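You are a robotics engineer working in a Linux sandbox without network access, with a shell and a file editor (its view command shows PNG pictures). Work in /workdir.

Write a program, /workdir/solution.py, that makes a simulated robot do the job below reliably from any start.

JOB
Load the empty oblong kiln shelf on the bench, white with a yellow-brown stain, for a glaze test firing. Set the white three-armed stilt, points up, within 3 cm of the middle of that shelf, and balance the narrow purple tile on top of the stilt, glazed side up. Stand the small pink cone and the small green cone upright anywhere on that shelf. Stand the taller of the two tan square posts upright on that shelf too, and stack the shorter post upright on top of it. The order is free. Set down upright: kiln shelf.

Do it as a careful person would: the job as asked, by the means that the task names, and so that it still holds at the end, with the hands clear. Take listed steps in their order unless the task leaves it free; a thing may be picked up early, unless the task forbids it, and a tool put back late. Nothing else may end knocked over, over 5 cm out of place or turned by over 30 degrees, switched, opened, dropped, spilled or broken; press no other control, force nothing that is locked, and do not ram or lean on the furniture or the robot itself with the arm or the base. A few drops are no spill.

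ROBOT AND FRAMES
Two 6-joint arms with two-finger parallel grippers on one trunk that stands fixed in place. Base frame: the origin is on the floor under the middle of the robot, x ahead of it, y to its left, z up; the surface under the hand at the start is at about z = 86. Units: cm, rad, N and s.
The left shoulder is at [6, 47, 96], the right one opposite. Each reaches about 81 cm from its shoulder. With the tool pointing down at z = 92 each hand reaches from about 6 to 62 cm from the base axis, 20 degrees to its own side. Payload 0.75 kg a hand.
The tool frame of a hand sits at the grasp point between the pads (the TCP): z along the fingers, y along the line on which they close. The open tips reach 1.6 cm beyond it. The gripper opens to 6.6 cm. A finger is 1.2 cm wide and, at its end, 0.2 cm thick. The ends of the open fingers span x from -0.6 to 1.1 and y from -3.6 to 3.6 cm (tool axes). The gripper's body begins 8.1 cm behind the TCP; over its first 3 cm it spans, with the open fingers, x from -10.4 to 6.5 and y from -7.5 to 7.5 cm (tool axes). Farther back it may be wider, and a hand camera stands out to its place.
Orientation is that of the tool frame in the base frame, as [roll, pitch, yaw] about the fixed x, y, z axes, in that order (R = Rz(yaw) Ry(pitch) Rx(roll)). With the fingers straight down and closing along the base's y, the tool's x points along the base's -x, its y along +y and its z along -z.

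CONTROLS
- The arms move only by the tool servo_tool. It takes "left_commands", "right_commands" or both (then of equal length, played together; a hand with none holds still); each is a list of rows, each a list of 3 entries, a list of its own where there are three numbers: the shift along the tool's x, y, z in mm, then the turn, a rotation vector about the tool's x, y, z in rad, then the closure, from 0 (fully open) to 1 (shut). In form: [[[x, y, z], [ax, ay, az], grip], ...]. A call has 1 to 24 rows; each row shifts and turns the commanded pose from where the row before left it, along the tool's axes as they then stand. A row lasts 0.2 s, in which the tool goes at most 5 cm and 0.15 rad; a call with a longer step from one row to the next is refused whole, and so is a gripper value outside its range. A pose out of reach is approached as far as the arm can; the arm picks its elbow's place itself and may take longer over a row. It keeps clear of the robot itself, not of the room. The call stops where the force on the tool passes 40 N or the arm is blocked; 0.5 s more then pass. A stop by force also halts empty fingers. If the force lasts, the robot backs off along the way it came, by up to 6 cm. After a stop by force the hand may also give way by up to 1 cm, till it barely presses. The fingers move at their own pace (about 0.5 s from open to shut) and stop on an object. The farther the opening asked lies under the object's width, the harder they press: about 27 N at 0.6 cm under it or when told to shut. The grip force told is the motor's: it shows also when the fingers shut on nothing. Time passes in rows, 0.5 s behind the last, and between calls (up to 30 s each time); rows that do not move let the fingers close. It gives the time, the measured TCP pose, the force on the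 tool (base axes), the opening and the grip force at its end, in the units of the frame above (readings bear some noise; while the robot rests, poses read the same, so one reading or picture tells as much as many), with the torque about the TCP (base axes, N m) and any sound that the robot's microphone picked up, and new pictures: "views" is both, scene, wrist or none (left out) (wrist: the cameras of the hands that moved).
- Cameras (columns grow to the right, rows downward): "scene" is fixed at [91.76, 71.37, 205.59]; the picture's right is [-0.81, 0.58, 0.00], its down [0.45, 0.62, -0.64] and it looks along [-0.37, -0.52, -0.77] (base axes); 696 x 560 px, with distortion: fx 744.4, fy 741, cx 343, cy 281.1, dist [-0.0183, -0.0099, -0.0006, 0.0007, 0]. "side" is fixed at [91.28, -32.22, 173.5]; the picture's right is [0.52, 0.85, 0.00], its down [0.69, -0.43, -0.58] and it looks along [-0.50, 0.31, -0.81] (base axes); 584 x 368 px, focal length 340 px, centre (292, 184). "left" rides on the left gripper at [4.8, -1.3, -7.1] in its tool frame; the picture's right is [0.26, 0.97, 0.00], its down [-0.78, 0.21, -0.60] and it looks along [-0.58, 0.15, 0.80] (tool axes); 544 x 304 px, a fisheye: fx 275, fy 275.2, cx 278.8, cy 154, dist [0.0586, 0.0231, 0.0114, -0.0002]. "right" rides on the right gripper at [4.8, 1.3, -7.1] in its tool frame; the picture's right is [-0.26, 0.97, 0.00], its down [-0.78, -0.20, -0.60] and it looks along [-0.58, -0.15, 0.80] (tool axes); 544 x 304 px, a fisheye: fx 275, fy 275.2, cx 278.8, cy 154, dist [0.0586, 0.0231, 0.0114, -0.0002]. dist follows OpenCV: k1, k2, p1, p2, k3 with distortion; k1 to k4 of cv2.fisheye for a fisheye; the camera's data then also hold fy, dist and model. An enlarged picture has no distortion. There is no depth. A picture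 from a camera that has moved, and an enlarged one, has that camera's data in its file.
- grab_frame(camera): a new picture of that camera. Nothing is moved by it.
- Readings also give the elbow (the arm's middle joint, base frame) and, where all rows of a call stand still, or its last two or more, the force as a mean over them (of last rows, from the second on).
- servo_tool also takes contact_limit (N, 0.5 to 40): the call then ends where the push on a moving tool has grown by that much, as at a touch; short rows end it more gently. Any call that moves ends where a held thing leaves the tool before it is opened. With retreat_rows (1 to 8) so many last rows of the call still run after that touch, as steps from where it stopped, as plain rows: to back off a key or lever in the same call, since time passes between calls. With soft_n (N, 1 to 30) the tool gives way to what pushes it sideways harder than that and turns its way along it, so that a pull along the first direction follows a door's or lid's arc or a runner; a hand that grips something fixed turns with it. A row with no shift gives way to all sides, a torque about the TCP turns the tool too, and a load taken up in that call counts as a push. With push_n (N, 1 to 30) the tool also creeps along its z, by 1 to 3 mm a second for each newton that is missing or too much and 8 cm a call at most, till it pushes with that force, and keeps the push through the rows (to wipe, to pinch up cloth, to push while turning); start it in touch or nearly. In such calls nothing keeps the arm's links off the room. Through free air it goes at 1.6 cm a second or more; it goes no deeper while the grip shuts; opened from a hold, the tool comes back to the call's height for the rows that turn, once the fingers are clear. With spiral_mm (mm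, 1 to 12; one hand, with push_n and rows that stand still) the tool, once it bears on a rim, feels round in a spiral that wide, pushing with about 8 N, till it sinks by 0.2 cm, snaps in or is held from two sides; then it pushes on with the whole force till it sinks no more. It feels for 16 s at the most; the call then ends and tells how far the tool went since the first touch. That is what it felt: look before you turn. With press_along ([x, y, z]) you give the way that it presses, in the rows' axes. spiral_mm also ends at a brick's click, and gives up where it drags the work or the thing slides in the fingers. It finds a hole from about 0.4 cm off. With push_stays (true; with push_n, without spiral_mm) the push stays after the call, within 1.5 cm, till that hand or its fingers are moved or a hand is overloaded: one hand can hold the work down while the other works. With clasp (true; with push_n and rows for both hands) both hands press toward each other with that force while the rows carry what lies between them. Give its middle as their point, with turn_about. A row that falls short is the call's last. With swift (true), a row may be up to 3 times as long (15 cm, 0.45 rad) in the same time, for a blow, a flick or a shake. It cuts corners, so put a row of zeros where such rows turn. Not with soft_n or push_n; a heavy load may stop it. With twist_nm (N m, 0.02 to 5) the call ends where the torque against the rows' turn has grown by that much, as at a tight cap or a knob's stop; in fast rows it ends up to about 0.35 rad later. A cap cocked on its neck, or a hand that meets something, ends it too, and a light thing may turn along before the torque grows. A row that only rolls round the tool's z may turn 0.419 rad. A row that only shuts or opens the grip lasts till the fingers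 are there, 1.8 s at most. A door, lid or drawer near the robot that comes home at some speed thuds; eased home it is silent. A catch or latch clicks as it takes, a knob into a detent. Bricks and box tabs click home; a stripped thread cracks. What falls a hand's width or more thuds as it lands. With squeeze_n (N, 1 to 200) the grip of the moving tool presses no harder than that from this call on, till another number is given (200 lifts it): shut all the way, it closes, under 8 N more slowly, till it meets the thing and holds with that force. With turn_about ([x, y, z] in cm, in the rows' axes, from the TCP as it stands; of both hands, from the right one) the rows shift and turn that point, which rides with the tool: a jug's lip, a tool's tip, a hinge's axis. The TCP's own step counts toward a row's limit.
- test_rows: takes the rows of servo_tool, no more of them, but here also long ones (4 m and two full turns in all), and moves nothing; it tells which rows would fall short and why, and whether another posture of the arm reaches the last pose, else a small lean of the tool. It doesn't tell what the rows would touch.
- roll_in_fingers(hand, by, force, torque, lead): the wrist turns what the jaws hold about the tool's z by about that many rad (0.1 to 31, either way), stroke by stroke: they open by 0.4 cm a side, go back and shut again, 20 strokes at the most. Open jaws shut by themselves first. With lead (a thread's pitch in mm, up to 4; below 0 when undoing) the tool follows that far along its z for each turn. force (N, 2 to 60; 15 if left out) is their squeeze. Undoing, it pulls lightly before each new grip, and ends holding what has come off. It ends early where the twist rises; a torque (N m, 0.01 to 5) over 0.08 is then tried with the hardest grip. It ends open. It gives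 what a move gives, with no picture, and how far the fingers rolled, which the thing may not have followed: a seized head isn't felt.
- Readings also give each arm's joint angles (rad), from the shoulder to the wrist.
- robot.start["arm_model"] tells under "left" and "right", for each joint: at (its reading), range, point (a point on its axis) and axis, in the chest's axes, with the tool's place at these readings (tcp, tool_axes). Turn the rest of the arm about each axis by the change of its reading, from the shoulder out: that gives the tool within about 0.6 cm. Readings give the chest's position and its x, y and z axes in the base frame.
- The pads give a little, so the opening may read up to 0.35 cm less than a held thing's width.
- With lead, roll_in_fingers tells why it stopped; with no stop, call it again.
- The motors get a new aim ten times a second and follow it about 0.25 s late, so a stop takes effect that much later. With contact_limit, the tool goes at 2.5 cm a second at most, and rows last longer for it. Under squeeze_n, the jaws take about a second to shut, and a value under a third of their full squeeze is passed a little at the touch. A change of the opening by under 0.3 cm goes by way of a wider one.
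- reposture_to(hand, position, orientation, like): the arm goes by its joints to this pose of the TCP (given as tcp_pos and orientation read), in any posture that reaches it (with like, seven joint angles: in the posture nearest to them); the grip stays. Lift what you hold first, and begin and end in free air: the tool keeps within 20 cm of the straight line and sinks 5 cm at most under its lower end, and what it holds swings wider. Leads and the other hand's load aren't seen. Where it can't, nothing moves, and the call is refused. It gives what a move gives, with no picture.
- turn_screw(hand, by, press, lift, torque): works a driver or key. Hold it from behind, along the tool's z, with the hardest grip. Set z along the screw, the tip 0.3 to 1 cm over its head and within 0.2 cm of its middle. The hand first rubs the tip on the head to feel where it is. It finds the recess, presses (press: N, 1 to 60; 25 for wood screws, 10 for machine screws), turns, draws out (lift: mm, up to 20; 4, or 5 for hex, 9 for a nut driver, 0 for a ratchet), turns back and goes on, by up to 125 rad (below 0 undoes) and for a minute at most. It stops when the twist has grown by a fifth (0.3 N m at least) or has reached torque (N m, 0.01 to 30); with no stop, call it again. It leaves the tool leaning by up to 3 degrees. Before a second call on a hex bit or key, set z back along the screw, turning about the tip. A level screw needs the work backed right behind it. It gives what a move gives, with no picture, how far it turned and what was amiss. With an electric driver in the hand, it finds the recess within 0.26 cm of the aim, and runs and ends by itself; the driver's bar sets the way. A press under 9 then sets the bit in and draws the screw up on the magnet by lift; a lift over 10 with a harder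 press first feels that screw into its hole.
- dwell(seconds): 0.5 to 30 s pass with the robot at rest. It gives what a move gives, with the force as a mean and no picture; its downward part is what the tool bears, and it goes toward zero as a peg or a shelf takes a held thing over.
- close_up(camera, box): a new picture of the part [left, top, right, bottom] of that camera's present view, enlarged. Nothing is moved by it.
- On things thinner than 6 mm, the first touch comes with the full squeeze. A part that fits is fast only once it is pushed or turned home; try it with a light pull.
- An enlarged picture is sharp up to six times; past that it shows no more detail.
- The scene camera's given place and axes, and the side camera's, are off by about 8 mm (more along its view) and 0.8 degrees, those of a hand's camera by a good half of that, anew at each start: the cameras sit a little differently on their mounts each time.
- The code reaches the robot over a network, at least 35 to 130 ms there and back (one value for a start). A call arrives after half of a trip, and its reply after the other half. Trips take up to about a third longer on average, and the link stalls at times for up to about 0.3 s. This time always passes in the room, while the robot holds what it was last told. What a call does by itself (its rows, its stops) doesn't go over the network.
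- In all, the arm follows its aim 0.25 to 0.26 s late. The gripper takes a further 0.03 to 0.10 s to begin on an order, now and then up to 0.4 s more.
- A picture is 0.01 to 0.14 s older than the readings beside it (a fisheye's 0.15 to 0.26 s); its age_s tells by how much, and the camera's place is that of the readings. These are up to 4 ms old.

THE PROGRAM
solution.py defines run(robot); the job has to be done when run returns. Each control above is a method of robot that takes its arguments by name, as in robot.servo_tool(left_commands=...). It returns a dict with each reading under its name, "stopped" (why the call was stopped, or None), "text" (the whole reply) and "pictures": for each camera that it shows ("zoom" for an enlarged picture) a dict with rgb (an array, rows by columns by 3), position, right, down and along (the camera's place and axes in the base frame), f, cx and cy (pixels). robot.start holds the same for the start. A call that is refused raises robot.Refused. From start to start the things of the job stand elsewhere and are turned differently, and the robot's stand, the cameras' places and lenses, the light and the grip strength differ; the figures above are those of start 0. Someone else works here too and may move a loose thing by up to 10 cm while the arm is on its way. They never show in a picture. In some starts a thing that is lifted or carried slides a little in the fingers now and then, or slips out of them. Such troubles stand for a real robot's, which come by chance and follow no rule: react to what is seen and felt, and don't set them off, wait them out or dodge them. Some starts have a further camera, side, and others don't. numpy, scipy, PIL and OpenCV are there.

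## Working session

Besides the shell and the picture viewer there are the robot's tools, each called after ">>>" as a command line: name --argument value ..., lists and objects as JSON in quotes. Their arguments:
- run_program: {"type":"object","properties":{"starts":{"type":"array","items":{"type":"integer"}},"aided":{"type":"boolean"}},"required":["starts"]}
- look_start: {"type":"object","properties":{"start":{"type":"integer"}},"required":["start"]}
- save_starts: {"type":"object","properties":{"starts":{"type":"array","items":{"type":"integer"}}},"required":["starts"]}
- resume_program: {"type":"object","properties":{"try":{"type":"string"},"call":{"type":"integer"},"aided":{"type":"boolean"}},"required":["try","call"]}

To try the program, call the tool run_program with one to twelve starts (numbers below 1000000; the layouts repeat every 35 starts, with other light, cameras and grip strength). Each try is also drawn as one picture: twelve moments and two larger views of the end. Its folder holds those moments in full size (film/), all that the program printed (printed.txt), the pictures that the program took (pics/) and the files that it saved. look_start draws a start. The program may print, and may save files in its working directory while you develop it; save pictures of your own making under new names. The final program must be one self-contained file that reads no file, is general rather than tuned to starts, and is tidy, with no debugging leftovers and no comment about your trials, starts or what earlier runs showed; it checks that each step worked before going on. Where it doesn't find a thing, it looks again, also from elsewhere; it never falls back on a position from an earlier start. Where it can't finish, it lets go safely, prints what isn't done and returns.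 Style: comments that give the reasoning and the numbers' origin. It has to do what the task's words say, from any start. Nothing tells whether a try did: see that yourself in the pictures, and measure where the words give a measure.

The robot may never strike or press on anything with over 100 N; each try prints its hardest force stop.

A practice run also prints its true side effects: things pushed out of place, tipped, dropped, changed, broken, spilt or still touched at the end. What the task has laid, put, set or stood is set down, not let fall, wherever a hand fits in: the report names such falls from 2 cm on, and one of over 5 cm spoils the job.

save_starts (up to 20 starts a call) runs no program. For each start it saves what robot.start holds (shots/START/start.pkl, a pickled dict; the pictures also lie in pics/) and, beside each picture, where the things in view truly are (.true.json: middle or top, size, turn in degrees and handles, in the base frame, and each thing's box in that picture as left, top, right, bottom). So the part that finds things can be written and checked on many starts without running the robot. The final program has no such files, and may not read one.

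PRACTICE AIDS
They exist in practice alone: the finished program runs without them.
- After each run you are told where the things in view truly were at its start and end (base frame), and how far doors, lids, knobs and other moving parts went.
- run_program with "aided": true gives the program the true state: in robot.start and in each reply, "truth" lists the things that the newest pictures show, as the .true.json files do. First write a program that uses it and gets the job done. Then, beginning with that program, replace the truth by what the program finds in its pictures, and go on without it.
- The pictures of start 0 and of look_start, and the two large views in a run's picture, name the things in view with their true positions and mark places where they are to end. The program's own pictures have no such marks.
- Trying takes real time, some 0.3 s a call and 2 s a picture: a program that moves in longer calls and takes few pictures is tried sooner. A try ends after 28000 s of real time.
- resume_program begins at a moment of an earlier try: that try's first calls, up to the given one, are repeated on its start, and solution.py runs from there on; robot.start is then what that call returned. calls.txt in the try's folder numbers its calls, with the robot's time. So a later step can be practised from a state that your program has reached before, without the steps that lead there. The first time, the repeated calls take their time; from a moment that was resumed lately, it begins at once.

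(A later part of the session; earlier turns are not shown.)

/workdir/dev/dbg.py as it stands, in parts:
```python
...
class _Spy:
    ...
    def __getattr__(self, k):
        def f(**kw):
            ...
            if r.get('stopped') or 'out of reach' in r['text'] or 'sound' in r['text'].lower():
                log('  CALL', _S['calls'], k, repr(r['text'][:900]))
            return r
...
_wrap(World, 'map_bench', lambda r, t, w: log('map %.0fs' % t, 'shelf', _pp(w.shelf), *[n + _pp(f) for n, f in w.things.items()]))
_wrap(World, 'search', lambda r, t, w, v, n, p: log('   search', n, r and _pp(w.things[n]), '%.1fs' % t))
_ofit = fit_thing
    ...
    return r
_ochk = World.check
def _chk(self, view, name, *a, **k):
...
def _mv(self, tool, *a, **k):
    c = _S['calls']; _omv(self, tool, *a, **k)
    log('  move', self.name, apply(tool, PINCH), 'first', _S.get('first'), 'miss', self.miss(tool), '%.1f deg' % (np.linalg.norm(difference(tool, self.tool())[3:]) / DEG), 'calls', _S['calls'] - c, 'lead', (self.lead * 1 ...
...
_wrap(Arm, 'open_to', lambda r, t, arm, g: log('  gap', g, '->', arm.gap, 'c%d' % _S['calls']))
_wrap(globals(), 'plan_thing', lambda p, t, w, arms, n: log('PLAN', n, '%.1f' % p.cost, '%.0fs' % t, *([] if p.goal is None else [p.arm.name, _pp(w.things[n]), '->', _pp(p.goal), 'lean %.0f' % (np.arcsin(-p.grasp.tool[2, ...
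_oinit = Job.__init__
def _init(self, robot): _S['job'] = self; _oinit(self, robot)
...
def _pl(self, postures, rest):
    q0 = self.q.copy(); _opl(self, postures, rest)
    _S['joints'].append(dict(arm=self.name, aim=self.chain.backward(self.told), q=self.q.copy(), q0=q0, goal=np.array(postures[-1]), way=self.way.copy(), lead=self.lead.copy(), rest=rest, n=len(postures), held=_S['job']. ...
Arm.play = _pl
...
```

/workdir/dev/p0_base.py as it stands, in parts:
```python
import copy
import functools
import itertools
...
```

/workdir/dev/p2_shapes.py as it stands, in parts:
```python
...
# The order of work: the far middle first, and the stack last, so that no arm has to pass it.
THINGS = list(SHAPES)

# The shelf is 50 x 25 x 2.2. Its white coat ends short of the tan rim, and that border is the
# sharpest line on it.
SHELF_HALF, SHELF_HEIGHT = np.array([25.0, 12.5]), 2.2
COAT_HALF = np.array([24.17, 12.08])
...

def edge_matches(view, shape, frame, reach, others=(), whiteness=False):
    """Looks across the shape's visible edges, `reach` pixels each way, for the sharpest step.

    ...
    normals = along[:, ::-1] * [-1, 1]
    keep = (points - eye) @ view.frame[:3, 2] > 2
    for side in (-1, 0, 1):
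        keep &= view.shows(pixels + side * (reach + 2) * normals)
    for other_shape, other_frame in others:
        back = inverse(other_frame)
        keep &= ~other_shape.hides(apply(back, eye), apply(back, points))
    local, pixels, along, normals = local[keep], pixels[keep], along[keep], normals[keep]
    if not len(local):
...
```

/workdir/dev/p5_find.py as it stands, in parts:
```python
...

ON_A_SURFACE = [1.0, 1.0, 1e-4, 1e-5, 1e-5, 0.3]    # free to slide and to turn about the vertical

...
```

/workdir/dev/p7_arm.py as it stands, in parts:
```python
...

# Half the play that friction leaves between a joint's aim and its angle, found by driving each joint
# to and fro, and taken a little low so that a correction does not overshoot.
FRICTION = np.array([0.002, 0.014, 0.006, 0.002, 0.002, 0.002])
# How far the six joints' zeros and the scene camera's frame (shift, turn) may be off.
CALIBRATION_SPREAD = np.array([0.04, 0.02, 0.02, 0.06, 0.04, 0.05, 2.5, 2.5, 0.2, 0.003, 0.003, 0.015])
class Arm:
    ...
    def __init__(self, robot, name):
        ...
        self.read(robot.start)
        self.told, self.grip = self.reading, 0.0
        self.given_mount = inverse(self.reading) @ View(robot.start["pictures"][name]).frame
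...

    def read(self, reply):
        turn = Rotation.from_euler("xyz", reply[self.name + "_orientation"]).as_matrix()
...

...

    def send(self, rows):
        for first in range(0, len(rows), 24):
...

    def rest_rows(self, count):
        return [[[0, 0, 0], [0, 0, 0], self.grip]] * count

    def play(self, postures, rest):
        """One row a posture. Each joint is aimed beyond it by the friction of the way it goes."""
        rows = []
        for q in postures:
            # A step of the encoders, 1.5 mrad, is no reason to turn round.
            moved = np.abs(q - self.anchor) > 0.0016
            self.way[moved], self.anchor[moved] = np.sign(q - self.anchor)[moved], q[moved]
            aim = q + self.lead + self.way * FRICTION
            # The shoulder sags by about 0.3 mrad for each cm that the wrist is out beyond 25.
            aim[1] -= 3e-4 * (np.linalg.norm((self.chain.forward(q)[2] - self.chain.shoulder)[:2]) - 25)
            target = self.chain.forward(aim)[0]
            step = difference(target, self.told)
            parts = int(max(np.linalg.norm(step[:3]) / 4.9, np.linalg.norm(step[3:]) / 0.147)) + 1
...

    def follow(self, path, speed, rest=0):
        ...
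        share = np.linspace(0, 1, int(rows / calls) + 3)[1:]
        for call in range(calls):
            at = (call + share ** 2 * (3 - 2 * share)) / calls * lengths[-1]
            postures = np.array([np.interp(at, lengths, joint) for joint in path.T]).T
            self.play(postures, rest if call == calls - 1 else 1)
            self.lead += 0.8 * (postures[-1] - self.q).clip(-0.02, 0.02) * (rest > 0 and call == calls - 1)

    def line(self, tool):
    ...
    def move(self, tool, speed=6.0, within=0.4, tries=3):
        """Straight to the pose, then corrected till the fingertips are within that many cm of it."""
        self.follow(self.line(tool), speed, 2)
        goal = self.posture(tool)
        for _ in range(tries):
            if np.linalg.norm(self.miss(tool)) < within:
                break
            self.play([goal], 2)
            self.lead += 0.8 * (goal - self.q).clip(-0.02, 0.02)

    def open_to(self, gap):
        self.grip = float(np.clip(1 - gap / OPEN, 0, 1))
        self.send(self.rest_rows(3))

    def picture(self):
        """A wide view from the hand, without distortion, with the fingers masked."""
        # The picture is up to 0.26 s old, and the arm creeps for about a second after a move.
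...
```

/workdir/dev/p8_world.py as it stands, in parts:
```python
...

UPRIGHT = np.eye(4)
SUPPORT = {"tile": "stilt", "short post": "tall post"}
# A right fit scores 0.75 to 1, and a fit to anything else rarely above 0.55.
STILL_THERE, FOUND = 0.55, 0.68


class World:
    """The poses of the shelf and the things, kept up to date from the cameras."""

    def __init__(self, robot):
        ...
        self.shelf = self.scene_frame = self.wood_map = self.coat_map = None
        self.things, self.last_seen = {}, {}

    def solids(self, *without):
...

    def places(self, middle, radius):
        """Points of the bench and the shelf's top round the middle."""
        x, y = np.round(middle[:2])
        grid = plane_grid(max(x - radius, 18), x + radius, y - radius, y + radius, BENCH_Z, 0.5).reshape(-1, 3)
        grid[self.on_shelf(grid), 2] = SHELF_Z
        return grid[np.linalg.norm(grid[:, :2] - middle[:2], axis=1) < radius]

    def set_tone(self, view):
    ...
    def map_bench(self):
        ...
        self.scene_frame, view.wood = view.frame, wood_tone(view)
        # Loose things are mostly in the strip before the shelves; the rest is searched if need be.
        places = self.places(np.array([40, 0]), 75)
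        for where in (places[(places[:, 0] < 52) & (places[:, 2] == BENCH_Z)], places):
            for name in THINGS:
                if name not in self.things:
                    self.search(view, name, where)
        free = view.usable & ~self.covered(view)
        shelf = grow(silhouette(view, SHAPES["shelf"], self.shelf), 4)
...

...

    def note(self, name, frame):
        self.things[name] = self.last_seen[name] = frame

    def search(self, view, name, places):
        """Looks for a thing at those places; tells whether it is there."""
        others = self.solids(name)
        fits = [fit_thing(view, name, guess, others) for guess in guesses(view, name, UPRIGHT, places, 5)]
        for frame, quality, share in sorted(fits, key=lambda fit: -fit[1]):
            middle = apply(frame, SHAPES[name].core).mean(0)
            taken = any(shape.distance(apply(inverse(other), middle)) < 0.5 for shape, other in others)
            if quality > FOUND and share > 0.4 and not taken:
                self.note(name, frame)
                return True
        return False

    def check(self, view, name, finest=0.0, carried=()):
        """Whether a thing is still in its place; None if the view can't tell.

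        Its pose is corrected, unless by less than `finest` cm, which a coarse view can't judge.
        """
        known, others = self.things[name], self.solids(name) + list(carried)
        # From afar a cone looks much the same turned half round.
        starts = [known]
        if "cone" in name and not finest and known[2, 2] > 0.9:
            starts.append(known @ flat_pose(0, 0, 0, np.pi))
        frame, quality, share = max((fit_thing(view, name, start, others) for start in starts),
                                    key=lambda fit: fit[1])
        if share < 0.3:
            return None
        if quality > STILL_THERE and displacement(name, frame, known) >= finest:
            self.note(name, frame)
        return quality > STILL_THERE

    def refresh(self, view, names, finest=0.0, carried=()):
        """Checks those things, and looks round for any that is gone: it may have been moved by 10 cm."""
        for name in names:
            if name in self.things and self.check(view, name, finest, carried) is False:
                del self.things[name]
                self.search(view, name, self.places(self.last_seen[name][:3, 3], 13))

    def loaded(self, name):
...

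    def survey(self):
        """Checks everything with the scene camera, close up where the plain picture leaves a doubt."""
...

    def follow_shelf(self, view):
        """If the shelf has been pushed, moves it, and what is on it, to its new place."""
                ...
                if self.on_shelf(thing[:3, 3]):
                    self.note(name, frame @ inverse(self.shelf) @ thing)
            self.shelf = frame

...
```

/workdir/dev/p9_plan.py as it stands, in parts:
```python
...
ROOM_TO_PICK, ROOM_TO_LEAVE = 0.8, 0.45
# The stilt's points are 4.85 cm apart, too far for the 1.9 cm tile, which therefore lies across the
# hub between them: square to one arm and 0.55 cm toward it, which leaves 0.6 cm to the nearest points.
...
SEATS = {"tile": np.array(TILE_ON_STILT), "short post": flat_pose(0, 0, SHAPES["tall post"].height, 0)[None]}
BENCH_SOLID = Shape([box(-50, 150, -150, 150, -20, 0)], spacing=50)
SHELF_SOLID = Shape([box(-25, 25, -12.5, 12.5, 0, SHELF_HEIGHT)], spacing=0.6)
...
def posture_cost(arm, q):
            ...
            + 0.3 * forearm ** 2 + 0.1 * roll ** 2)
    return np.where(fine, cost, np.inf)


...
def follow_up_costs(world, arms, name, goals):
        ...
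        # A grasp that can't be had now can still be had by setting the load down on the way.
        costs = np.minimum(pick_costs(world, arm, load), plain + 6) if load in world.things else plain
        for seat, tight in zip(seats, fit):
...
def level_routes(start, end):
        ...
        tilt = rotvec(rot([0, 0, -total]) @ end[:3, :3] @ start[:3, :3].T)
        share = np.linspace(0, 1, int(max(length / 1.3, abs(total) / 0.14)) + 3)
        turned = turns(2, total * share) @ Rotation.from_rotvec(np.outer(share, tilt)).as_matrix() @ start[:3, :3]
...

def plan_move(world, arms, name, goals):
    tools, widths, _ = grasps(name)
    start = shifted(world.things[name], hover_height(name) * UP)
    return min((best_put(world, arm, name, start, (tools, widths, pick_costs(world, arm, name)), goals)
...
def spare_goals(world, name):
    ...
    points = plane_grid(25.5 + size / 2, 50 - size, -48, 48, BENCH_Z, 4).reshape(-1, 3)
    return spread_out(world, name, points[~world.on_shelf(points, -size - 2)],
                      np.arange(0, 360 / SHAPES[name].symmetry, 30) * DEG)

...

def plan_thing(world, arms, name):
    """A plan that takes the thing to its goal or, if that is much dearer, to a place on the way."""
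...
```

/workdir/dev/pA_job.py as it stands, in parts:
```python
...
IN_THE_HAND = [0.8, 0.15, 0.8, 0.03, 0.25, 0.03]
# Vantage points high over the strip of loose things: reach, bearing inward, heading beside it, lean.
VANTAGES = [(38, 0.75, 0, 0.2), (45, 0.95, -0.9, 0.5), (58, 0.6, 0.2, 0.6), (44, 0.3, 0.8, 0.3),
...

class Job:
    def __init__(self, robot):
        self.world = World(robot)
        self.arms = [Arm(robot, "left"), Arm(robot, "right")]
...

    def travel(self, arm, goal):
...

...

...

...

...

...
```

View /workdir/dev/v.png

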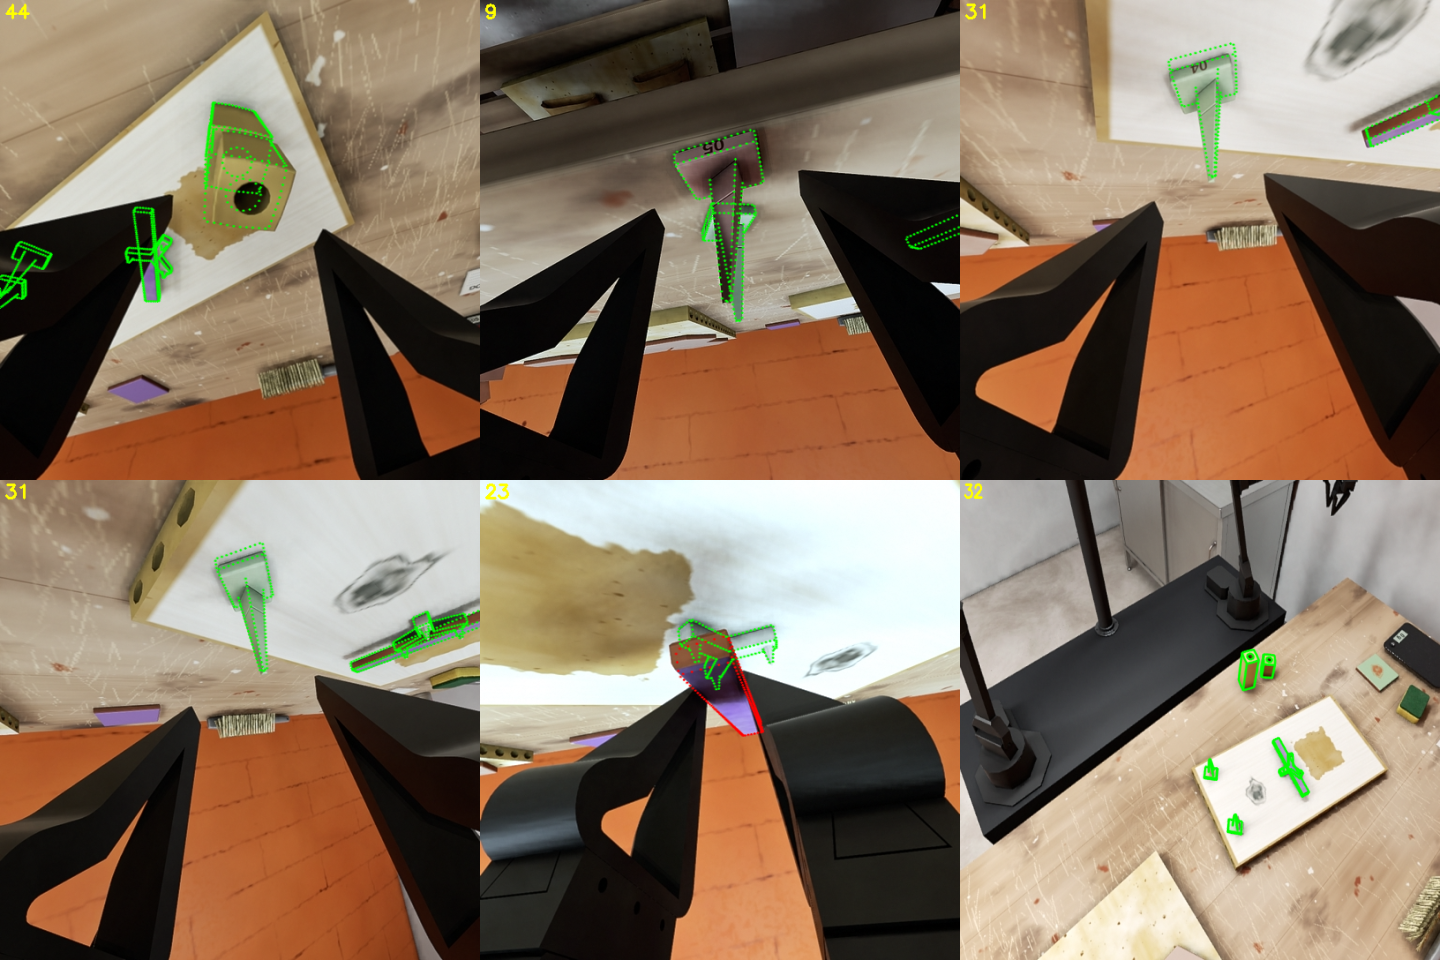

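```bash
cd /workdir/dev
python - <<'E'
from ed import *
# ---------------- shapes
sub('p2_shapes.py',
("""# The shelf is 50 x 25 x 2.2.""",
'''

def lying(shape, down):
    """The pose in which the shape lies over the origin on that face of its hull which faces most that way."""
    normals = ConvexHull(shape.corners).equations[:, :3]
    frame = pose(Rotation.align_vectors(-UP, normals[(normals @ down).argmax()])[0].as_matrix(), np.zeros(3))
    return shifted(frame, -np.r_[apply(frame, shape.core).mean(0)[:2], apply(frame, shape.corners)[:, 2].min()])


# How a thing can lie once it has fallen over. A cone then rests on its tip and an edge of its plate.
UPRIGHT = np.eye(4)
FALLEN = {name: [lying(SHAPES[name], down) for down in (
    [(1, 0, 0.25), (-1, 0, 0.25), (0, 1, 0.25), (0, -1, 0.25)] if "cone" in name else [(1, 0, 0)] * ("post" in name))]
    for name in THINGS}

# The shelf is 50 x 25 x 2.2.'''),
("THINGS = list(SHAPES)\n\n\n\n","THINGS = list(SHAPES)\n\n\n"),
('''def edge_matches(''','''def hidden_by(solids, eye, points):
    """Which points one of the solids, each a shape and its pose, hides from the eye."""
    hidden = np.zeros(len(points), bool)
    for shape, frame in solids:
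        hidden |= shape.hides(apply(inverse(frame), eye), apply(inverse(frame), points))
    return hidden


def edge_matches('''),
('''    keep = (points - eye) @ view.frame[:3, 2] > 2
''','''    keep = ((points - eye) @ view.frame[:3, 2] > 2) & ~hidden_by(others, eye, points)
'''),
('''    for other_shape, other_frame in others:
        back = inverse(other_frame)
        keep &= ~other_shape.hides(apply(back, eye), apply(back, points))
''',''))
# ---------------- fits
between('p5_find.py','ON_A_SURFACE = ',None,'''Fit = namedtuple("Fit", "frame quality share")      # how well it fits, and how much is in view: 0 to 1
# How far a fit may shift along and turn about each axis.
ON_A_SURFACE = [1.0, 1.0, 1e-4, 1e-5, 1e-5, 0.3]
ANYHOW = [1.0, 1.0, 0.6, 0.15, 0.15, 0.3]
# Poses that a fit can mistake for the right one: a cone turned on the spot, the tile slid along itself.
MISTAKES = {name: [flat_pose(0, 0, 0, k * np.pi / 2) for k in (1, 2, 3)] * ("cone" in name) for name in THINGS}
MISTAKES["tile"] = [flat_pose(x, 0, 0, 0) for x in np.arange(-10.45, 10.5, 1.1)]


def fit_thing(view, name, frame, others=(), freedom=ON_A_SURFACE, axes=None, reaches=(0.6, 0.3, 0.15)):
    """Fits the thing's edges, within the freedom about those axes (by default, the base's)."""
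    shape, eye = SHAPES[name], view.frame[:3, 3]
    axes = pose(np.eye(3), frame[:3, 3]) if axes is None else axes
    local = inverse(axes) @ frame
    scale = view.pixels_per_cm(apply(frame, shape.middle))

    def placed(x):
        return axes @ nudged(np.eye(4), x) @ local

    x = np.zeros(6)
    for reach in reaches:
        found = strong(edge_matches(view, shape, placed(x), max(reach * scale, 2), others), 0.035)
        if len(found[0]) < 10:
            break
        weight = np.sqrt(np.minimum(found[3] / 0.15, 1))
        x, _ = robust_fit(lambda p: weight * edge_misses(view, found, placed(p)), x, freedom,
                          max(0.2 * reach * scale, 0.5), 4)
    frame = placed(x)
    matches = edge_matches(view, shape, frame, max(0.2 * scale, 3), others)
    share = len(matches[0]) / max(shape.visible(apply(inverse(frame), eye)).sum(), 1)
    core = apply(frame, shape.core)
    colour = likeness(view, name, core)[~hidden_by(others, eye, core)]
    if len(matches[0]) < 10 or np.isnan(colour).all():
        return Fit(frame, 0.0, 0.0)
    near = ramp(-np.abs(edge_misses(view, matches, frame)) / max(0.07 * scale, 0.8), -2, -1)
    support = (near * ramp(matches[3], 0.02, 0.08)).mean()
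    return Fit(frame, float(support * ramp(np.nanmean(colour), 0.1, 0.5)), float(share))


def better(fit, rivals, by):
    """The best of the rivals if it beats the fit by that much, and not by going out of view; else the fit."""
    return max([fit] + [rival for rival in rivals if rival.quality > fit.quality + by and rival.share > 0.8 * fit.share],
               key=lambda each: each.quality)


def best_fit(view, name, frame, others):
    """Fits a thing that rests about there. Where that leaves a doubt, other explanations are tried."""
    fit = fit_thing(view, name, frame, others)
    if 0.3 < fit.quality < 0.95 and view.pixels_per_cm(frame[:3, 3]) > 10:
        fit = better(fit, [fit_thing(view, name, fit.frame @ change, others)
                           for change in MISTAKES[name] if frame[2, 2] > 0.9], 0.03)
    # Only a camera near by can tell that a thing is propped on something.
    if 0.15 < fit.quality < 0.85 and np.linalg.norm((frame - view.frame)[:3, 3]) < 45:
        fit = better(fit, [fit_thing(view, name, fit.frame, others, ANYHOW, reaches=(0.9, 0.6, 0.3, 0.15))], 0.15)
    return fit
''')
# ---------------- arm
between('p7_arm.py','# Half the play','# How far the six','')
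between('p7_arm.py','        self.told, self.grip =','    def read(','''        self.told, self.grip, self.load = self.reading, 0.0, 0.0
        self.given_mount = inverse(self.reading) @ View(robot.start["pictures"][name]).frame
        # Per joint: the way it last went, where it last went on, and what its aim must lead it by.
        self.way, self.anchor, self.lead = np.zeros(6), self.q.copy(), np.zeros(6)
        self.offsets, self.base, self.mount, self.sightings = np.zeros(6), np.eye(4), None, []
        self.in_step, self.mishaps = False, []

''')
between('p7_arm.py','    def send(','    def rest_rows','''    def strain(self, q):
        """Per joint, the aim that makes up for gravity, and how far friction holds the joint back.

        Both grow with the levers; the factors, in mrad, were fitted to the readings of many moves.
        """
        tool, elbow, wrist = (point - self.chain.shoulder if point.ndim == 1 else point[:3, 3] - self.chain.shoulder
                              for point in self.chain.forward(np.r_[0, q[1:]]))
        upper, fore, hand = elbow[0], tool[0] - elbow[0], tool[0] - wrist[0]
        sag = [0, -0.62 * upper - 0.35 * fore - 0.38 * self.load * tool[0], -(0.17 + 0.16 * self.load) * fore,
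               0.44 * self.chain.mirror * tool[1], -(0.21 + 1.2 * self.load) * hand, 0]
        return 1e-3 * np.array([sag, [2.7, 10.0 + 0.32 * upper + 0.1 * fore, 6.4, 1.1, 3.0, 2.6]])

    def get_in_step(self):
        """Rows count from the pose last commanded, which no reading tells; this makes it a known one."""
        aim = self.q + self.strain(self.q)[0]
        target = self.chain.forward(aim)[0]
        self.read(self.robot.reposture_to(
            hand=self.name, position=target[:3, 3].tolist(), like=np.insert(aim, 2, 0).tolist(),
            orientation=Rotation.from_matrix(target[:3, :3]).as_euler("xyz").tolist()))
        self.told, self.in_step = target, True

    def send(self, rows):
        in_step, self.in_step = self.in_step, False
        for first in range(0, len(rows), 24):
            reply = self.robot.servo_tool(**{self.name + "_commands": rows[first:first + 24]})
            self.read(reply)
            if reply["stopped"] or "out of reach" in reply["text"]:
                # The robot now counts further rows from about where the tool is.
                self.told = self.reading
                raise Trouble(reply["stopped"] or f"the {self.name} arm fell short")
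        self.in_step = in_step

''')
between('p7_arm.py','    def play(','            target = ','''    def play(self, postures, rest):
        """One row a posture. Each joint is aimed beyond it by the friction of the way it goes."""
        rows, self.anchor = [], self.q.copy()
        for q in postures:
            # A step of the encoders, 1.5 mrad, is no reason to turn round.
            moved = np.abs(q - self.anchor) > 0.0016
            self.way[moved], self.anchor[moved] = np.sign(q - self.anchor)[moved], q[moved]
            sag, friction = self.strain(q)
            aim = q + sag + self.way * friction + self.lead
            # The robot straightens its elbow no farther than to 0.6 rad.
            aim[2] = max(aim[2], 0.62)
''')
sub('p7_arm.py',
("""        for call in range(calls):
""","""        self.lead *= 0.5
        for call in range(calls):
"""),
("""            self.lead += 0.8 * (postures[-1] - self.q).clip(-0.02, 0.02) * (rest > 0 and call == calls - 1)
""",""),
("""        self.follow(self.line(tool), speed, 2)
        goal = self.posture(tool)
""","""        goal = self.posture(tool)
        if np.abs(goal - self.q).max() > 0.02:
            self.follow(self.line(tool), speed, 2)
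        elif np.linalg.norm(self.miss(tool)) > within:
            self.play([goal], 2)
"""),
("""            self.play([goal], 2)
            self.lead += 0.8 * (goal - self.q).clip(-0.02, 0.02)
""","""            # A joint that fell short gets more lead; one that went too far mainly has to turn round.
            # The lead is bounded, as the hand may be standing on something.
            error = goal - self.q
            self.lead = (self.lead + np.where(error * self.way > 0, 0.8, 0.4) * error).clip(-0.015, 0.015)
            self.play([goal], 2)
"""),
("""        self.grip = float(np.clip(1 - gap / OPEN, 0, 1))
        self.send(self.rest_rows(3))
""","""        grip = float(np.clip(1 - gap / OPEN, 0, 1))
        if grip != self.grip:
            self.grip = grip
            self.send(self.rest_rows(3))
"""))
# ---------------- world
sub('p8_world.py',
('''UPRIGHT = np.eye(4)
''',''),
('''# A right fit scores 0.75 to 1, and a fit to anything else rarely above 0.55.
STILL_THERE, FOUND = 0.55, 0.68
''','''# A right fit scores 0.75 to 1, or down to 0.4 in poor light, and a fit to anything else rarely above 0.55.
GONE, STILL_THERE, FOUND = 0.35, 0.55, 0.68
'''),
('''        self.things, self.last_seen = {}, {}
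''','''        # A lost thing keeps its last pose, so that the arms still keep clear of that place.
        self.things, self.lost = {}, set()

    def knows(self, name):
        return name in self.things and name not in self.lost
'''),
('''    def places(self, middle, radius):
        """Points of the bench and the shelf's top round the middle."""
''','''    def places(self, name, middle, radius=13):
        """Points round the middle at which the thing could stand; it may have been moved by 10 cm."""
'''),
('''        return grid[np.linalg.norm(grid[:, :2] - middle[:2], axis=1) < radius]
''','''        if self.knows(SUPPORT.get(name)):
            x, y, z = (self.things[SUPPORT[name]] @ SEATS[name][0])[:3, 3]
            grid = np.vstack([grid, plane_grid(x - 2.5, x + 2.6, y - 2.5, y + 2.6, z, 0.5).reshape(-1, 3)])
        return grid[np.linalg.norm(grid[:, :2] - middle[:2], axis=1) < radius]
'''),
('''        # Loose things are mostly in the strip before the shelves; the rest is searched if need be.
        places = self.places(np.array([40, 0]), 75)
        for where in (places[(places[:, 0] < 52) & (places[:, 2] == BENCH_Z)], places):
            for name in THINGS:
                if name not in self.things:
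                    self.search(view, name, where)
''','''        self.search_everywhere(view)
'''))
between('p8_world.py','    def note(','    def follow_shelf','''    def note(self, name, frame):
        self.things[name] = frame
        self.lost.discard(name)

    def search(self, view, name, places, rests, carried=()):
        """Looks for a thing at those places, lying in one of those ways; tells whether it is there."""
        others = self.solids(name, *self.lost) + list(carried)
        fits = []
        for rest in rests:
            fits += [fit_thing(view, name, guess, others) for guess in guesses(view, name, rest, places, 5)]
            if any(fit.quality > 0.9 and fit.share > 0.7 for fit in fits):
                break
        for fit in sorted((fit for fit in fits if fit.share > 0.4), key=lambda fit: -fit.quality)[:2]:
            fit = best_fit(view, name, fit.frame, others)
            middle = apply(fit.frame, SHAPES[name].core).mean(0)
            taken = any(shape.distance(apply(inverse(other), middle)) < 0.2 for shape, other in others)
            if fit.quality > FOUND and fit.share > 0.4 and not taken:
                self.note(name, self.foot_first(name, fit.frame))
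                return True
        return False

    def foot_first(self, name, frame):
        """A post's ends look alike. One that has fallen over has its foot at the end where it stood."""
        if "post" not in name or name not in self.things or frame[2, 2] > 0.5:
            return frame
        reverse = frame @ pose(rot([np.pi, 0, 0]), SHAPES[name].height * UP)
        return min(frame, reverse, key=lambda each: np.linalg.norm((each - self.things[name])[:2, 3]))

    def search_everywhere(self, view):
        """For what is missing: first in the strip before the shelves, and the tall things first, which
        may hide others."""
        for anywhere, name in itertools.product((False, True), ("tall post", "short post", *THINGS[:4])):
            if not self.knows(name):
                places = self.places(name, np.array([40, 0]), 75)
                self.search(view, name, places[anywhere | (places[:, 0] < 52) & (places[:, 2] == BENCH_Z)], [UPRIGHT])

    def refresh(self, view, name, finest=0.0, carried=()):
        """Checks a thing, and looks round for it if it is not in its place. Tells whether it was seen.

        Its pose is corrected, unless by less than `finest` cm, which a distant camera can't judge.
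        """
        known = self.things[name]
        fit = best_fit(view, name, known, self.solids(name, *self.lost) + list(carried))
        if fit.share > 0.3 and fit.quality > (STILL_THERE if self.knows(name) else FOUND):
            self.note(name, fit.frame if displacement(name, fit.frame, known) >= finest else known)
            return True
        if fit.share <= 0.3 and self.knows(name):
            return False
        if fit.quality < GONE:
            self.lost.add(name)
        return self.search(view, name, self.places(name, known[:3, 3]), [UPRIGHT] + FALLEN[name], carried)

    def loaded(self, name):
        """Whether this thing carries the one that belongs on it."""
        return any(self.knows(load) and np.linalg.norm((self.things[load] - self.things[name])[:2, 3]) < 2.5
                   and (self.things[load] - self.things[name])[2, 3] > 0.6
                   for load in SUPPORT if SUPPORT[load] == name)

    def survey(self):
        """Checks everything with the scene camera, close up where the plain picture leaves a doubt."""
        view = self.scene()
        self.follow_shelf(view)
        for name in sorted(self.things, key=lambda name: -self.things[name][2, 3]):
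            known = self.things[name]
            fit = fit_thing(view, name, known, self.solids(name, *self.lost))
            sure = fit.quality > 0.8 and displacement(name, fit.frame, known) < 0.6
            if not (self.knows(name) and (sure or self.loaded(name))):
                near = self.scene(known[:3, 3] + 2 * UP)
                if near is not None:
                    self.refresh(near, name, 0.4)
        self.search_everywhere(view)

''')
sub('p8_world.py',("self.note(name, frame @ inverse(self.shelf) @ thing)","self.things[name] = frame @ inverse(self.shelf) @ thing"),
('''SUPPORT = {"tile": "stilt", "short post": "tall post"}
''','''SUPPORT = {"tile": "stilt", "short post": "tall post"}
# The stilt's points are 4.85 cm apart, too far for the 1.9 cm tile, which therefore lies across the
# hub between them: square to one arm and 0.55 cm toward it, which leaves 0.6 cm to the nearest points.
SEATS = {"tile": np.array([flat_pose(0, 0, ARM_TOP + 0.12, k * 120 * DEG) @ flat_pose(0.55, 0, 0, np.pi / 2)
                           for k in range(3)]),
         "short post": flat_pose(0, 0, SHAPES["tall post"].height, 0)[None]}
'''),
('''    def survey(self):''','''    def done(self, name):
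        """Whether a thing stands where the job wants it."""
        if not self.knows(name) or self.things[name][2, 2] < np.cos(5 * DEG):
            return False
        place = self.things[name][:3, 3]
        if name in SUPPORT:
            support = SUPPORT[name]
            return (self.done(support) and self.loaded(support)
                    and np.linalg.norm((place - self.things[support][:3, 3])[:2]) < 1.2)
        if name == "stilt":
            # The middle of its outline is 0.6 cm off its hub, and that too must be within the 3 cm.
            return np.linalg.norm((place - self.shelf[:3, 3])[:2]) < 2.2
        return self.on_shelf(place, 2.2) and abs(place[2] - SHELF_Z) < 0.5

    def survey(self):'''))
# ---------------- plan
between('p9_plan.py',"# The stilt's points are 4.85",'BENCH_SOLID = ','')
sub('p9_plan.py',
('''    return np.where(fine, cost, np.inf)
''','''    # Where something has gone wrong once, another posture is likelier to do.
    cost += 3 * sum(np.abs(q - mishap).max(-1) < 0.15 for mishap in arm.mishaps)
    return np.where(fine, cost, np.inf)
'''),
('''pick_costs(world, arm, load), plain + 6) if load in world.things else plain''','''pick_costs(world, arm, load), plain + 6) if world.knows(load) else plain'''),
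('''abs(total) / 0.14)) + 3)''','''np.hypot(total, np.linalg.norm(tilt)) / 0.14)) + 3)'''),
('''def plan_move(world, arms, name, goals):
    tools''','''def plan_move(world, arms, name, goals):
    """The cheapest plan for a thing that is yet to be picked up."""
    tools'''),
('''    return spread_out(world, name, points[~world.on_shelf(points, -size - 2)],
''','''    # The map tells where there is bare wood, and so no other things.
    bare = cv2.blur(world.wood_map.known.astype(np.float32), (int(2 * (size + 2) / MAP_STEP),) * 2)
    bare = sample(bare, (points[None, :, :2] - world.wood_map.points[0, 0, :2]) / MAP_STEP)[0] > 0.75
    return spread_out(world, name, points[bare & ~world.on_shelf(points, -size - 2)],
'''))
between('p9_plan.py','def plan_thing(',None,'''def plan_thing(world, arms, name, move):
    """A plan that takes the thing to its goal or, if that is much dearer, to a place on the way.

    `move` gives the cheapest plan for some goals.
    """
    if name in SUPPORT and not world.done(SUPPORT[name]):
        return move(spare_goals(world, name))
    goals = final_goals(world, arms, name)
    plan = move(goals)
    if plan.cost > 8 and len(goals[0]):
        relay = move(relay_goals(world, arms, name, goals))
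        if relay.cost < plan.cost:
            later = copy.copy(world)
            later.things = {**world.things, name: relay.goal}
            if plan_move(later, arms, name, goals).cost + 4 < plan.cost:
                return relay
    return plan


def between(first, last):
    return np.linspace(first, last, int(np.abs(last - first).max() / 0.04) + 2)


def ways_up(arm, q):
    """Ways to raise the hand from a posture, the plainest first."""
    tool = arm.tool(q)
    # Swinging the shoulder back works from any posture, but it also moves the hand outward.
    ways = [q[None]] + [between(q, q - angle * np.eye(6)[1]) for angle in (0.12, 0.25, 0.45)]
    for way, length in itertools.product((UP - tool[:3, 2], UP, -tool[:3, 2]), (7, 14)):
        line = arm.posture(np.linspace(tool, shifted(tool, length * way / np.linalg.norm(way)), 10))
        ways += [line] * bool(drivable(arm, line))
    return ways


def free_path(world, arm, goal):
    """Postures, leg by leg, that take the empty hand to the goal posture; None if all ways are shut."""
    solids = world.solids() + grounds(world)
    outs, ins = ways_up(arm, arm.q), ways_up(arm, goal)
    # A way that lacks some of the 3 cm of room, or a little near a tight end, is the last resort.
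    best = (0.55, None)
    for first, last in sorted(itertools.product(range(len(outs)), range(len(ins))), key=sum):
        legs = [outs[first], between(outs[first][-1], ins[last][-1]), ins[last][::-1]]
        tools = arm.tool(np.concatenate(legs))
        gaps = room(arm, tools, round(arm.gap, 1), solids)
        need = margins(tools, gaps[[0, -1]], 3.0)
        lack = ((need - gaps) / np.maximum(need, 0.5)).max()
        if lack < best[0]:
            best = (lack, [leg for leg in legs if len(leg) > 1])
        if lack <= 0:
            break
    return best[1]


def viewpoint(world, arms, point, earlier):
    """The arm and posture that best see the point, from another side than the earlier cameras' places."""
    turn = tool_turn(np.arange(0, 360, 30)[:, None] * DEG, np.array([0, 20, 40]) * DEG).reshape(-1, 3, 3)
    # A point here in the tool frame shows between the open fingers, 24 cm from the camera.
    tools = poses(turn, point - turn @ [-5, 0, 15])
    best = (np.inf, None, None)
    for arm in arms:
        q, eyes = arm.posture(tools), (tools @ arm.given_mount)[:, :3, 3]
        cost = posture_cost(arm, q) + tightness(room(arm, tools, OPEN, world.solids() + grounds(world)) - 1.5)
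        cost += 5 * np.array([hidden_by(world.solids(*world.lost), eye, point[None] + UP)[0] for eye in eyes])
        cost += 0.2 * (eyes[:, 2].max() - eyes[:, 2])
        for other in earlier:
            cost += 3 * (np.linalg.norm(eyes - other, axis=1) < 15)
        if cost.min() < best[0]:
            best = (cost.min(), arm, q[cost.argmin()])
    return best[1:]


''')
# ---------------- job
between('pA_job.py','class Job:',None,'''class Job:
    def __init__(self, robot):
        self.world = World(robot)
        self.arms = [Arm(robot, "left"), Arm(robot, "right")]
        self.held = None        # the plan for the thing in the hand
        self.attempt = None     # the arm at work, and the posture that it is making for
        self.given_up = set()   # things that even the hands' cameras did not find

    def travel(self, arm, goal):
        legs = free_path(self.world, arm, goal)
        if legs is None:
            raise Trouble(f"the {arm.name} arm has no free way")
        for leg in legs:
            arm.follow(leg, TRAVEL_SPEED)

    def park(self, arm):
        """Up and in first, then round."""
        goal = parked(arm)
        if not arm.in_step:
            arm.get_in_step()
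        if np.abs(arm.q - goal).max() > 0.15:
            drawn_in = np.r_[arm.q[0], goal[1:]]
            if self.world.shelf is None:
                arm.follow(between(arm.q, drawn_in), TRAVEL_SPEED)
            else:
                self.travel(arm, drawn_in)
            arm.follow(between(arm.q, goal), TRAVEL_SPEED)

    def calibrate(self, arm):
        """Looks from high up till three postures have told the arm's errors."""
        arm.open_to(OPEN)
        for place in VANTAGES:
            self.travel(arm, vantage(arm, *place))
            self.world.look(arm)
            if len(arm.sightings) >= 3:
                return
        raise Trouble(f"the {arm.name} hand's camera can't tell where it is")

    def hunt(self, name):
        """Looks for a missing thing with the hands' cameras: where it was, behind the posts as the scene
        camera sees them, then all over the bench and the shelf."""
        world, eye = self.world, self.world.scene_frame[:3, 3]
        points = [world.things[name][:3, 3]] * 2 if name in world.things else []
        for post in filter(world.knows, ("tall post", "short post")):
            top = apply(world.things[post], 0.7 * SHAPES[post].height * UP)
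            points.append(top + (top - eye) * (top[2] - BENCH_Z) / (eye[2] - top[2]))
        points += [np.array([35, y, BENCH_Z]) for y in (44, 22, 0, -22, -44)]
        points += [apply(world.shelf, [x, 0, SHELF_HEIGHT]) for x in (-15, 15)]
        eyes = []
        for point in points:
            point = np.r_[point[:2], SHELF_Z if world.on_shelf(point) else BENCH_Z]
            arm, goal = viewpoint(world, self.arms, point, eyes[-1:])
            if arm is None:
                continue
            self.park(self.arms[arm is self.arms[0]])
            self.attempt = (arm, goal)
            arm.open_to(OPEN)
            self.travel(arm, goal)
            view = world.look(arm)
            eyes.append(view.frame[:3, 3])
            if world.search(view, name, world.places(name, point, 20), [UPRIGHT] + FALLEN[name]):
                return
        self.given_up.add(name)

    def watch(self, arm):
        """A look from the hand, which corrects the things near it. Any that has been moved is trouble.

        Gives the view and the things that it confirmed.
        """
        world = self.world
        view = world.look(arm, self.held)
        carried = [] if self.held is None else [(SHAPES[self.held.name], self.in_hand())]
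        seen = []
        for name, before in sorted(world.things.items(), key=lambda item: -item[1][2, 3]):
            if world.knows(name) and not world.loaded(name) and np.linalg.norm((before - arm.tool())[:2, 3]) < 14:
                seen += [name] * world.refresh(view, name, carried=carried)
                if not world.knows(name) or np.linalg.norm((world.things[name] - before)[:3, 3]) > 1.2:
                    raise Trouble(f"the {name} is not where it was")
        return view, seen

    def open_for(self, arm, name, frame, grasp):
        """As wide as the neighbours allow, so that a hand that strays doesn't brush the thing."""
        def cost(spare):
            tools = (frame @ grasp.tool)[None]
            return access_cost(self.world, arm, name, frame, tools, opening(grasp.width, spare))[0] + 1 / spare
        arm.open_to(opening(grasp.width, min((ROOM_TO_LEAVE, ROOM_TO_PICK, 1.2), key=cost)))

    def pick(self, plan):
        world, arm, name, grasp = self.world, plan.arm, plan.name, plan.grasp

        def short_of(distance):
            tool = world.things[name] @ grasp.tool
            way = (withdrawn(name, world.things[name], tool) - tool)[:3, 3]
            return shifted(tool, way * min(distance / np.linalg.norm(way), 1))

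        self.attempt = (arm, arm.posture(short_of(0)))
        planned = world.things[name]
        self.open_for(arm, name, planned, grasp)
        self.travel(arm, arm.posture(short_of(np.inf)))
        seen = self.watch(arm)[1]
        self.check_grasp(plan, planned)
        arm.move(short_of(np.inf))
        arm.move(short_of(1.8), within=0.25)
        seen += self.watch(arm)[1]
        self.check_grasp(plan, planned)
        if name not in seen:
            raise Trouble(f"the {name} does not show from here")
        arm.move(short_of(0), 3.0, 0.15, 4)
        tool = arm.tool()
        arm.open_to(0)
        # The pads give by up to 0.35 cm.
        if not -0.5 < arm.gap - grasp.width < 0.3:
            raise Trouble(f"the fingers did not close on the {name}")
        self.held = plan._replace(grasp=Grasp(inverse(world.things.pop(name)) @ tool, grasp.width))
        arm.load = MASSES.get(name, 0.0)
        arm.move(shifted(tool, hover_height(name) * UP), 4.0)

    def check_grasp(self, plan, planned):
        """A grasp was chosen for one pose of the thing, and may not suit a much corrected one."""
        if displacement(plan.name, self.world.things[plan.name], planned) > 1.5:
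            raise Trouble(f"the {plan.name} lies otherwise than it seemed")

    def in_hand(self):
        """Where the held thing is."""
        return self.held.arm.tool() @ inverse(self.held.grasp.tool)

    def watch_held(self):
        """Like watch, and sees how the thing now sits in the fingers."""
        arm, name, grasp = self.held.arm, self.held.name, self.held.grasp
        view, _ = self.watch(arm)
        self.check_hold()
        axes = arm.tool() @ pose(np.eye(3), PINCH)

        def fit(x, z, swing):
            start = axes @ pose(rot([0, swing, 0]), [x, 0, z]) @ inverse(axes) @ self.in_hand()
            return fit_thing(view, name, start, (), IN_THE_HAND, axes)

        best = fit(0, 0, 0)
        if best.quality < 0.8 and best.share > 0.3:
            best = better(best, [fit(*slide) for slide in SLIDES], 0.12)
        # Where the fingers hide most of it, a fit can drift; then only a clear gain counts.
        unmoved = fit_thing(view, name, self.in_hand(), reaches=())
        if best.quality > STILL_THERE and (best.share > 0.3 or best.quality > unmoved.quality + 0.35):
            self.held = self.held._replace(grasp=Grasp(inverse(best.frame) @ arm.tool(), grasp.width))

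    def check_hold(self):
        """Fingers that have closed farther than the thing allows have lost it."""
        arm, name = self.held.arm, self.held.name
        if arm.gap < self.held.grasp.width - 0.6:
            frame = self.in_hand()
            frame[2, 3] = SHELF_Z if self.world.on_shelf(frame[:3, 3]) else BENCH_Z
            self.world.things[name], self.held, arm.load = frame, None, 0.0
            self.world.lost.add(name)
            raise Trouble(f"the {name} has slipped out")

    def reroute(self, anywhere):
        """Plans anew for the thing as it sits in the fingers; failing all else, to a spare place."""
        world, (_, arm, name, grasp, _) = self.world, self.held

        def move(goals):
            holds = (grasp.tool[None], np.array([grasp.width]), np.zeros(1))
            return best_put(world, arm, name, self.in_hand(), holds, goals)

        plan = None if anywhere else plan_thing(world, self.arms, name, move)
        if plan is None or np.isinf(plan.cost):
            plan = move(spare_goals(world, name))
        if np.isinf(plan.cost):
            raise Trouble(f"there is no way for the {name}")
        self.held = plan

    def put(self, anywhere=False):
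        world, arm, name = self.world, self.held.arm, self.held.name
        self.watch_held()
        self.reroute(anywhere)
        goal = self.held.goal
        # A goal on another thing follows that thing as the pictures correct it.
        support = SUPPORT.get(name) if goal[2, 3] > SHELF_Z + 0.5 else None
        seat = goal if support is None else inverse(world.things[support]) @ goal

        def place():
            return seat if support is None else world.things[support] @ seat

        def over(height):
            tool = shifted(place(), height * UP) @ self.held.grasp.tool
            if arm.posture(tool)[2] < 0.63 or gap_between(hand_shape(round(arm.gap, 1)), tool[None], grounds(world)) < -0.3:
                raise Trouble(f"the {name} has shifted too far in the fingers")
            return tool

        self.attempt = (arm, arm.posture(over(0)))
        arm.follow(carry_path(world, arm, name, self.held.grasp, self.in_hand(), goal)[0], CARRY_SPEED, 2)
        self.watch_held()
        arm.move(over(hover_height(name)), within=0.25)
        if support is not None:
            self.watch_held()
        arm.move(over(0.5), 3.0, 0.2)
        arm.move(over(-0.06), 1.5, 0.15, 2)
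        self.check_hold()
        self.release(place())
        self.watch(arm)

    def release(self, frame):
        _, arm, name, grasp, _ = self.held
        self.open_for(arm, name, frame, grasp)
        self.held, arm.load = None, 0.0
        self.world.note(name, frame)
        arm.move(withdrawn(name, frame, arm.tool()), 5.0, 1.0)

    def next_plan(self):
        world = self.world
        for name in THINGS:
            if not world.knows(name) or world.done(name) or world.loaded(name):
                continue
            # What belongs on another thing waits for that, unless it is in that thing's way.
            support = SUPPORT.get(name)
            if support is None or world.done(support) or world.knows(support) and world.loaded(support):
                plan = plan_thing(world, self.arms, name, functools.partial(plan_move, world, self.arms, name))
                if np.isfinite(plan.cost):
                    return plan
        return None

    def step(self):
        """Does the next thing that is to be done; False if there is none."""
        world, self.attempt = self.world, None
        if self.held is not None:
            self.put()
            return True
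        for arm in self.arms:
            self.park(arm)
        if world.wood_map is None:
            world.map_bench()
        for arm in self.arms:
            if len(arm.sightings) < 3:
                self.calibrate(arm)
                self.park(arm)
        world.survey()
        # What is missing is found first, as a hand might run into it.
        self.given_up = {name for name in self.given_up if not world.knows(name)}
        for name in THINGS:
            if not world.knows(name) and name not in self.given_up:
                self.hunt(name)
                return True
        plan = self.next_plan()
        if plan is not None:
            self.pick(plan)
        return plan is not None

    def recover(self):
        """After trouble: lifts a thing that is still held clear, else opens a low hand and raises it."""
        if self.attempt is not None:
            self.attempt[0].mishaps.append(self.attempt[1])
            self.attempt = None
        if self.held is not None:
            arm = self.held.arm
            arm.send(arm.rest_rows(3))
            self.check_hold()
            if not arm.in_step:
                arm.move(shifted(arm.tool(), LIFT * UP), 4.0, 1.0)
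                arm.get_in_step()
            return
        for arm in self.arms:
            if arm.grip == 1:
                arm.open_to(arm.gap + 1.6)
            rise = min(102 - apply(arm.tool(), PINCH)[2], 7)
            if rise > 0:
                way = UP - arm.tool()[:3, 2]
                arm.move(shifted(arm.tool(), rise * way / way[2]), 5.0, 1.0)

    def set_down(self):
        """Lowers a thing that has nowhere to go till it stands on what is under it, and lets go."""
        arm = self.held.arm
        arm.lower_to_touch(apply(self.in_hand(), SHAPES[self.held.name].corners)[:, 2].min() - BENCH_Z + 0.3)
        self.release(self.in_hand())


def run(robot):
    job = Job(robot)

    def tried(action):
        """The action's result, or None after trouble, from which the arms are then freed."""
        try:
            return action()
        except (Trouble, robot.Refused) as trouble:
            print(f"Looking again, as {trouble}.")
        for _ in range(3):
            with contextlib.suppress(Trouble, robot.Refused):
                return job.recover()

    # The job takes twelve steps; the rest are for troubles.
    for _ in range(45):
        if tried(job.step) is False:
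            break
    for action in (lambda: job.put(anywhere=True), job.set_down):
        if job.held is not None:
            tried(action)
    for arm in job.arms:
        tried(functools.partial(job.park, arm))
    left = [name for name in THINGS if not job.world.done(name)]
    print("Not done: " + ", ".join(left) + "." if left else "The shelf is loaded.")
''')
sub('pA_job.py',('''# Vantage points''','''SLIDES = list(itertools.product((-0.9, 0, 0.9), (0, 1, 2), (-0.35, 0, 0.35)))      # x, z and swing to try
MASSES = {"tile": 0.06, "tall post": 0.3, "short post": 0.13}       # kg, as fired clay of that size weighs
# Vantage points'''))
sub('p0_base.py',('import copy\n','import contextlib\nimport copy\n'))
sub('p7_arm.py',('''    def open_to(self''','''    def lower_to_touch(self, depth):
        """Straight down by that many cm at most, till the hand meets 8 N more than friction shows."""
        row = [(self.told[:3, :3].T @ (-10 * depth / 24 * UP)).tolist(), [0, 0, 0], self.grip]
        self.read(self.robot.servo_tool(**{self.name + "_commands": [row] * 24}, contact_limit=8))
        self.told, self.in_step = self.reading, False

    def open_to(self'''))
# ---------------- logging
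between('dbg.py','_ochk = World.check','_owh = ','''_obf = best_fit
def best_fit(*a):
    r = _obf(*a); _S.setdefault('bf', r); return r
_ochk = World.refresh
def _chk(self, view, name, *a, **k):
    old = self.things[name]; _S.pop('bf', None); r = _ochk(self, view, name, *a, **k); new = self.things[name]; d = difference(new, old)
    if r or _S['bf'].share > 0.3: log('   check', name, r, 'q%.2f s%.2f' % _S['bf'][1:], d[:3], d[3:] / DEG, 'LOST' * (name in self.lost))
    return r
World.refresh = _chk
''')
sub('dbg.py',("lambda r, t, w, v, n, p:","lambda r, t, w, v, n, *a:"),("lambda p, t, w, arms, n: log('PLAN'","lambda p, t, w, arms, n, m: log('PLAN' if n in w.things else ' replan'"),
("_pp(w.things[n]), '->'","n in w.things and _pp(w.things[n]), '->'"),
("c = _S['calls']; _omv(","c = _S['calls']; _S['first'] = None; _omv("),
("held=_S['job'].held and","load=self.load, held=_S['job'].held and"),
("_oinit = ","_wrap(Job, 'hunt', lambda r, t, j, n: log('HUNTED', n, j.world.knows(n)))\n_wrap(Arm, 'get_in_step', lambda r, t, a: log('  sync', a.name, 'c%d' % _S['calls'], ((a.chain.backward(a.told) - a.q) * 1000).round()))\n_oinit = "),
("k, repr(r['text'][:900]))","k, r.get('stopped'), '|', ' | '.join(l for l in r['text'].split('\\n') if not l.startswith(('left_', 'right_', 'chest', 'time', 'left joints', 'right joints')))[:500])"))
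E
sh build.sh dev/dbg.py && cat an22.py && python -c "
from devu import *
for n in FALLEN:
    for f in FALLEN[n]: print(n, f[2,:3], f[:3,3])"
```

```text
from devu import *
cv2.setNumThreads(1)
class R: pass
def setup(s):
    d,T=shot(s); r=R(); r.start=d; w=World(r); w.shelf=T.pop('shelf'); w.things=dict(T)
    return w,[Arm(r,h) for h in ('left','right')]
def lean(p): 
    t=p.grasp.tool; return int(round(np.arcsin(-t[2,0])/DEG))
ORD={'A':THINGS,'B':['stilt','tile','pink cone','green cone','tall post','short post'],'C':['stilt','tile','tall post','pink cone','green cone','short post']}
if __name__=='__main__':
  for s in map(int,sys.argv[2:]):
    w,arms=setup(s); todo=list(ORD[sys.argv[1]]); out=[]; t=time.time(); n=0; tot=0
    while todo and n<11:
        n+=1
        for name in todo:
            if name not in w.things or SUPPORT.get(name) in todo: continue
            p=plan_thing(w,arms,name)
            if np.isfinite(p.cost): break
            out.append(name[:4]+':X')
        else: out.append('STUCK'); break
        q,c=carry_path(w,p.arm,name,p.grasp,shifted(w.things[name],hover_height(name)*UP),p.goal); h=(p.arm.tool(q)@inverse(p.grasp.tool))[:,2,3].max()-max(SHELF_Z,p.goal[2,3])
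        w.things[name]=p.goal; fin=p.goal[2,3]>87; tot+=p.cost
        if fin: todo.remove(name)
        out.append(f"{name[:4]}{'' if fin else '>'} {p.arm.name[0]} {p.cost:.1f} L{lean(p)} e{q[-1,2]:.2f}"+(f" h{h:.0f}" if h>2.6 else ''))
    print(s,' | '.join(out),'T%.0f %ds'%(tot,time.time()-t),flush=True)
pink cone [-0.98  0.   -0.18] [-1.42  0.    1.77]
pink cone [ 0.93  0.   -0.36] [1.34 0.   1.8 ]
pink cone [-0.   -0.98 -0.2 ] [ 0.02 -1.41  1.38]
pink cone [ 0.    0.98 -0.2 ] [0.02 1.41 1.38]
green cone [-0.98  0.   -0.18] [-1.42  0.    1.77]
green cone [ 0.93  0.   -0.36] [1.34 0.   1.8 ]
green cone [-0.   -0.98 -0.2 ] [ 0.02 -1.41  1.38]
green cone [ 0.    0.98 -0.2 ] [0.02 1.41 1.38]
tall post [-1.    0.06  0.  ] [-6.08  0.35  2.11]
short post [-1.    0.06  0.  ] [-3.01  0.18  1.92]
```

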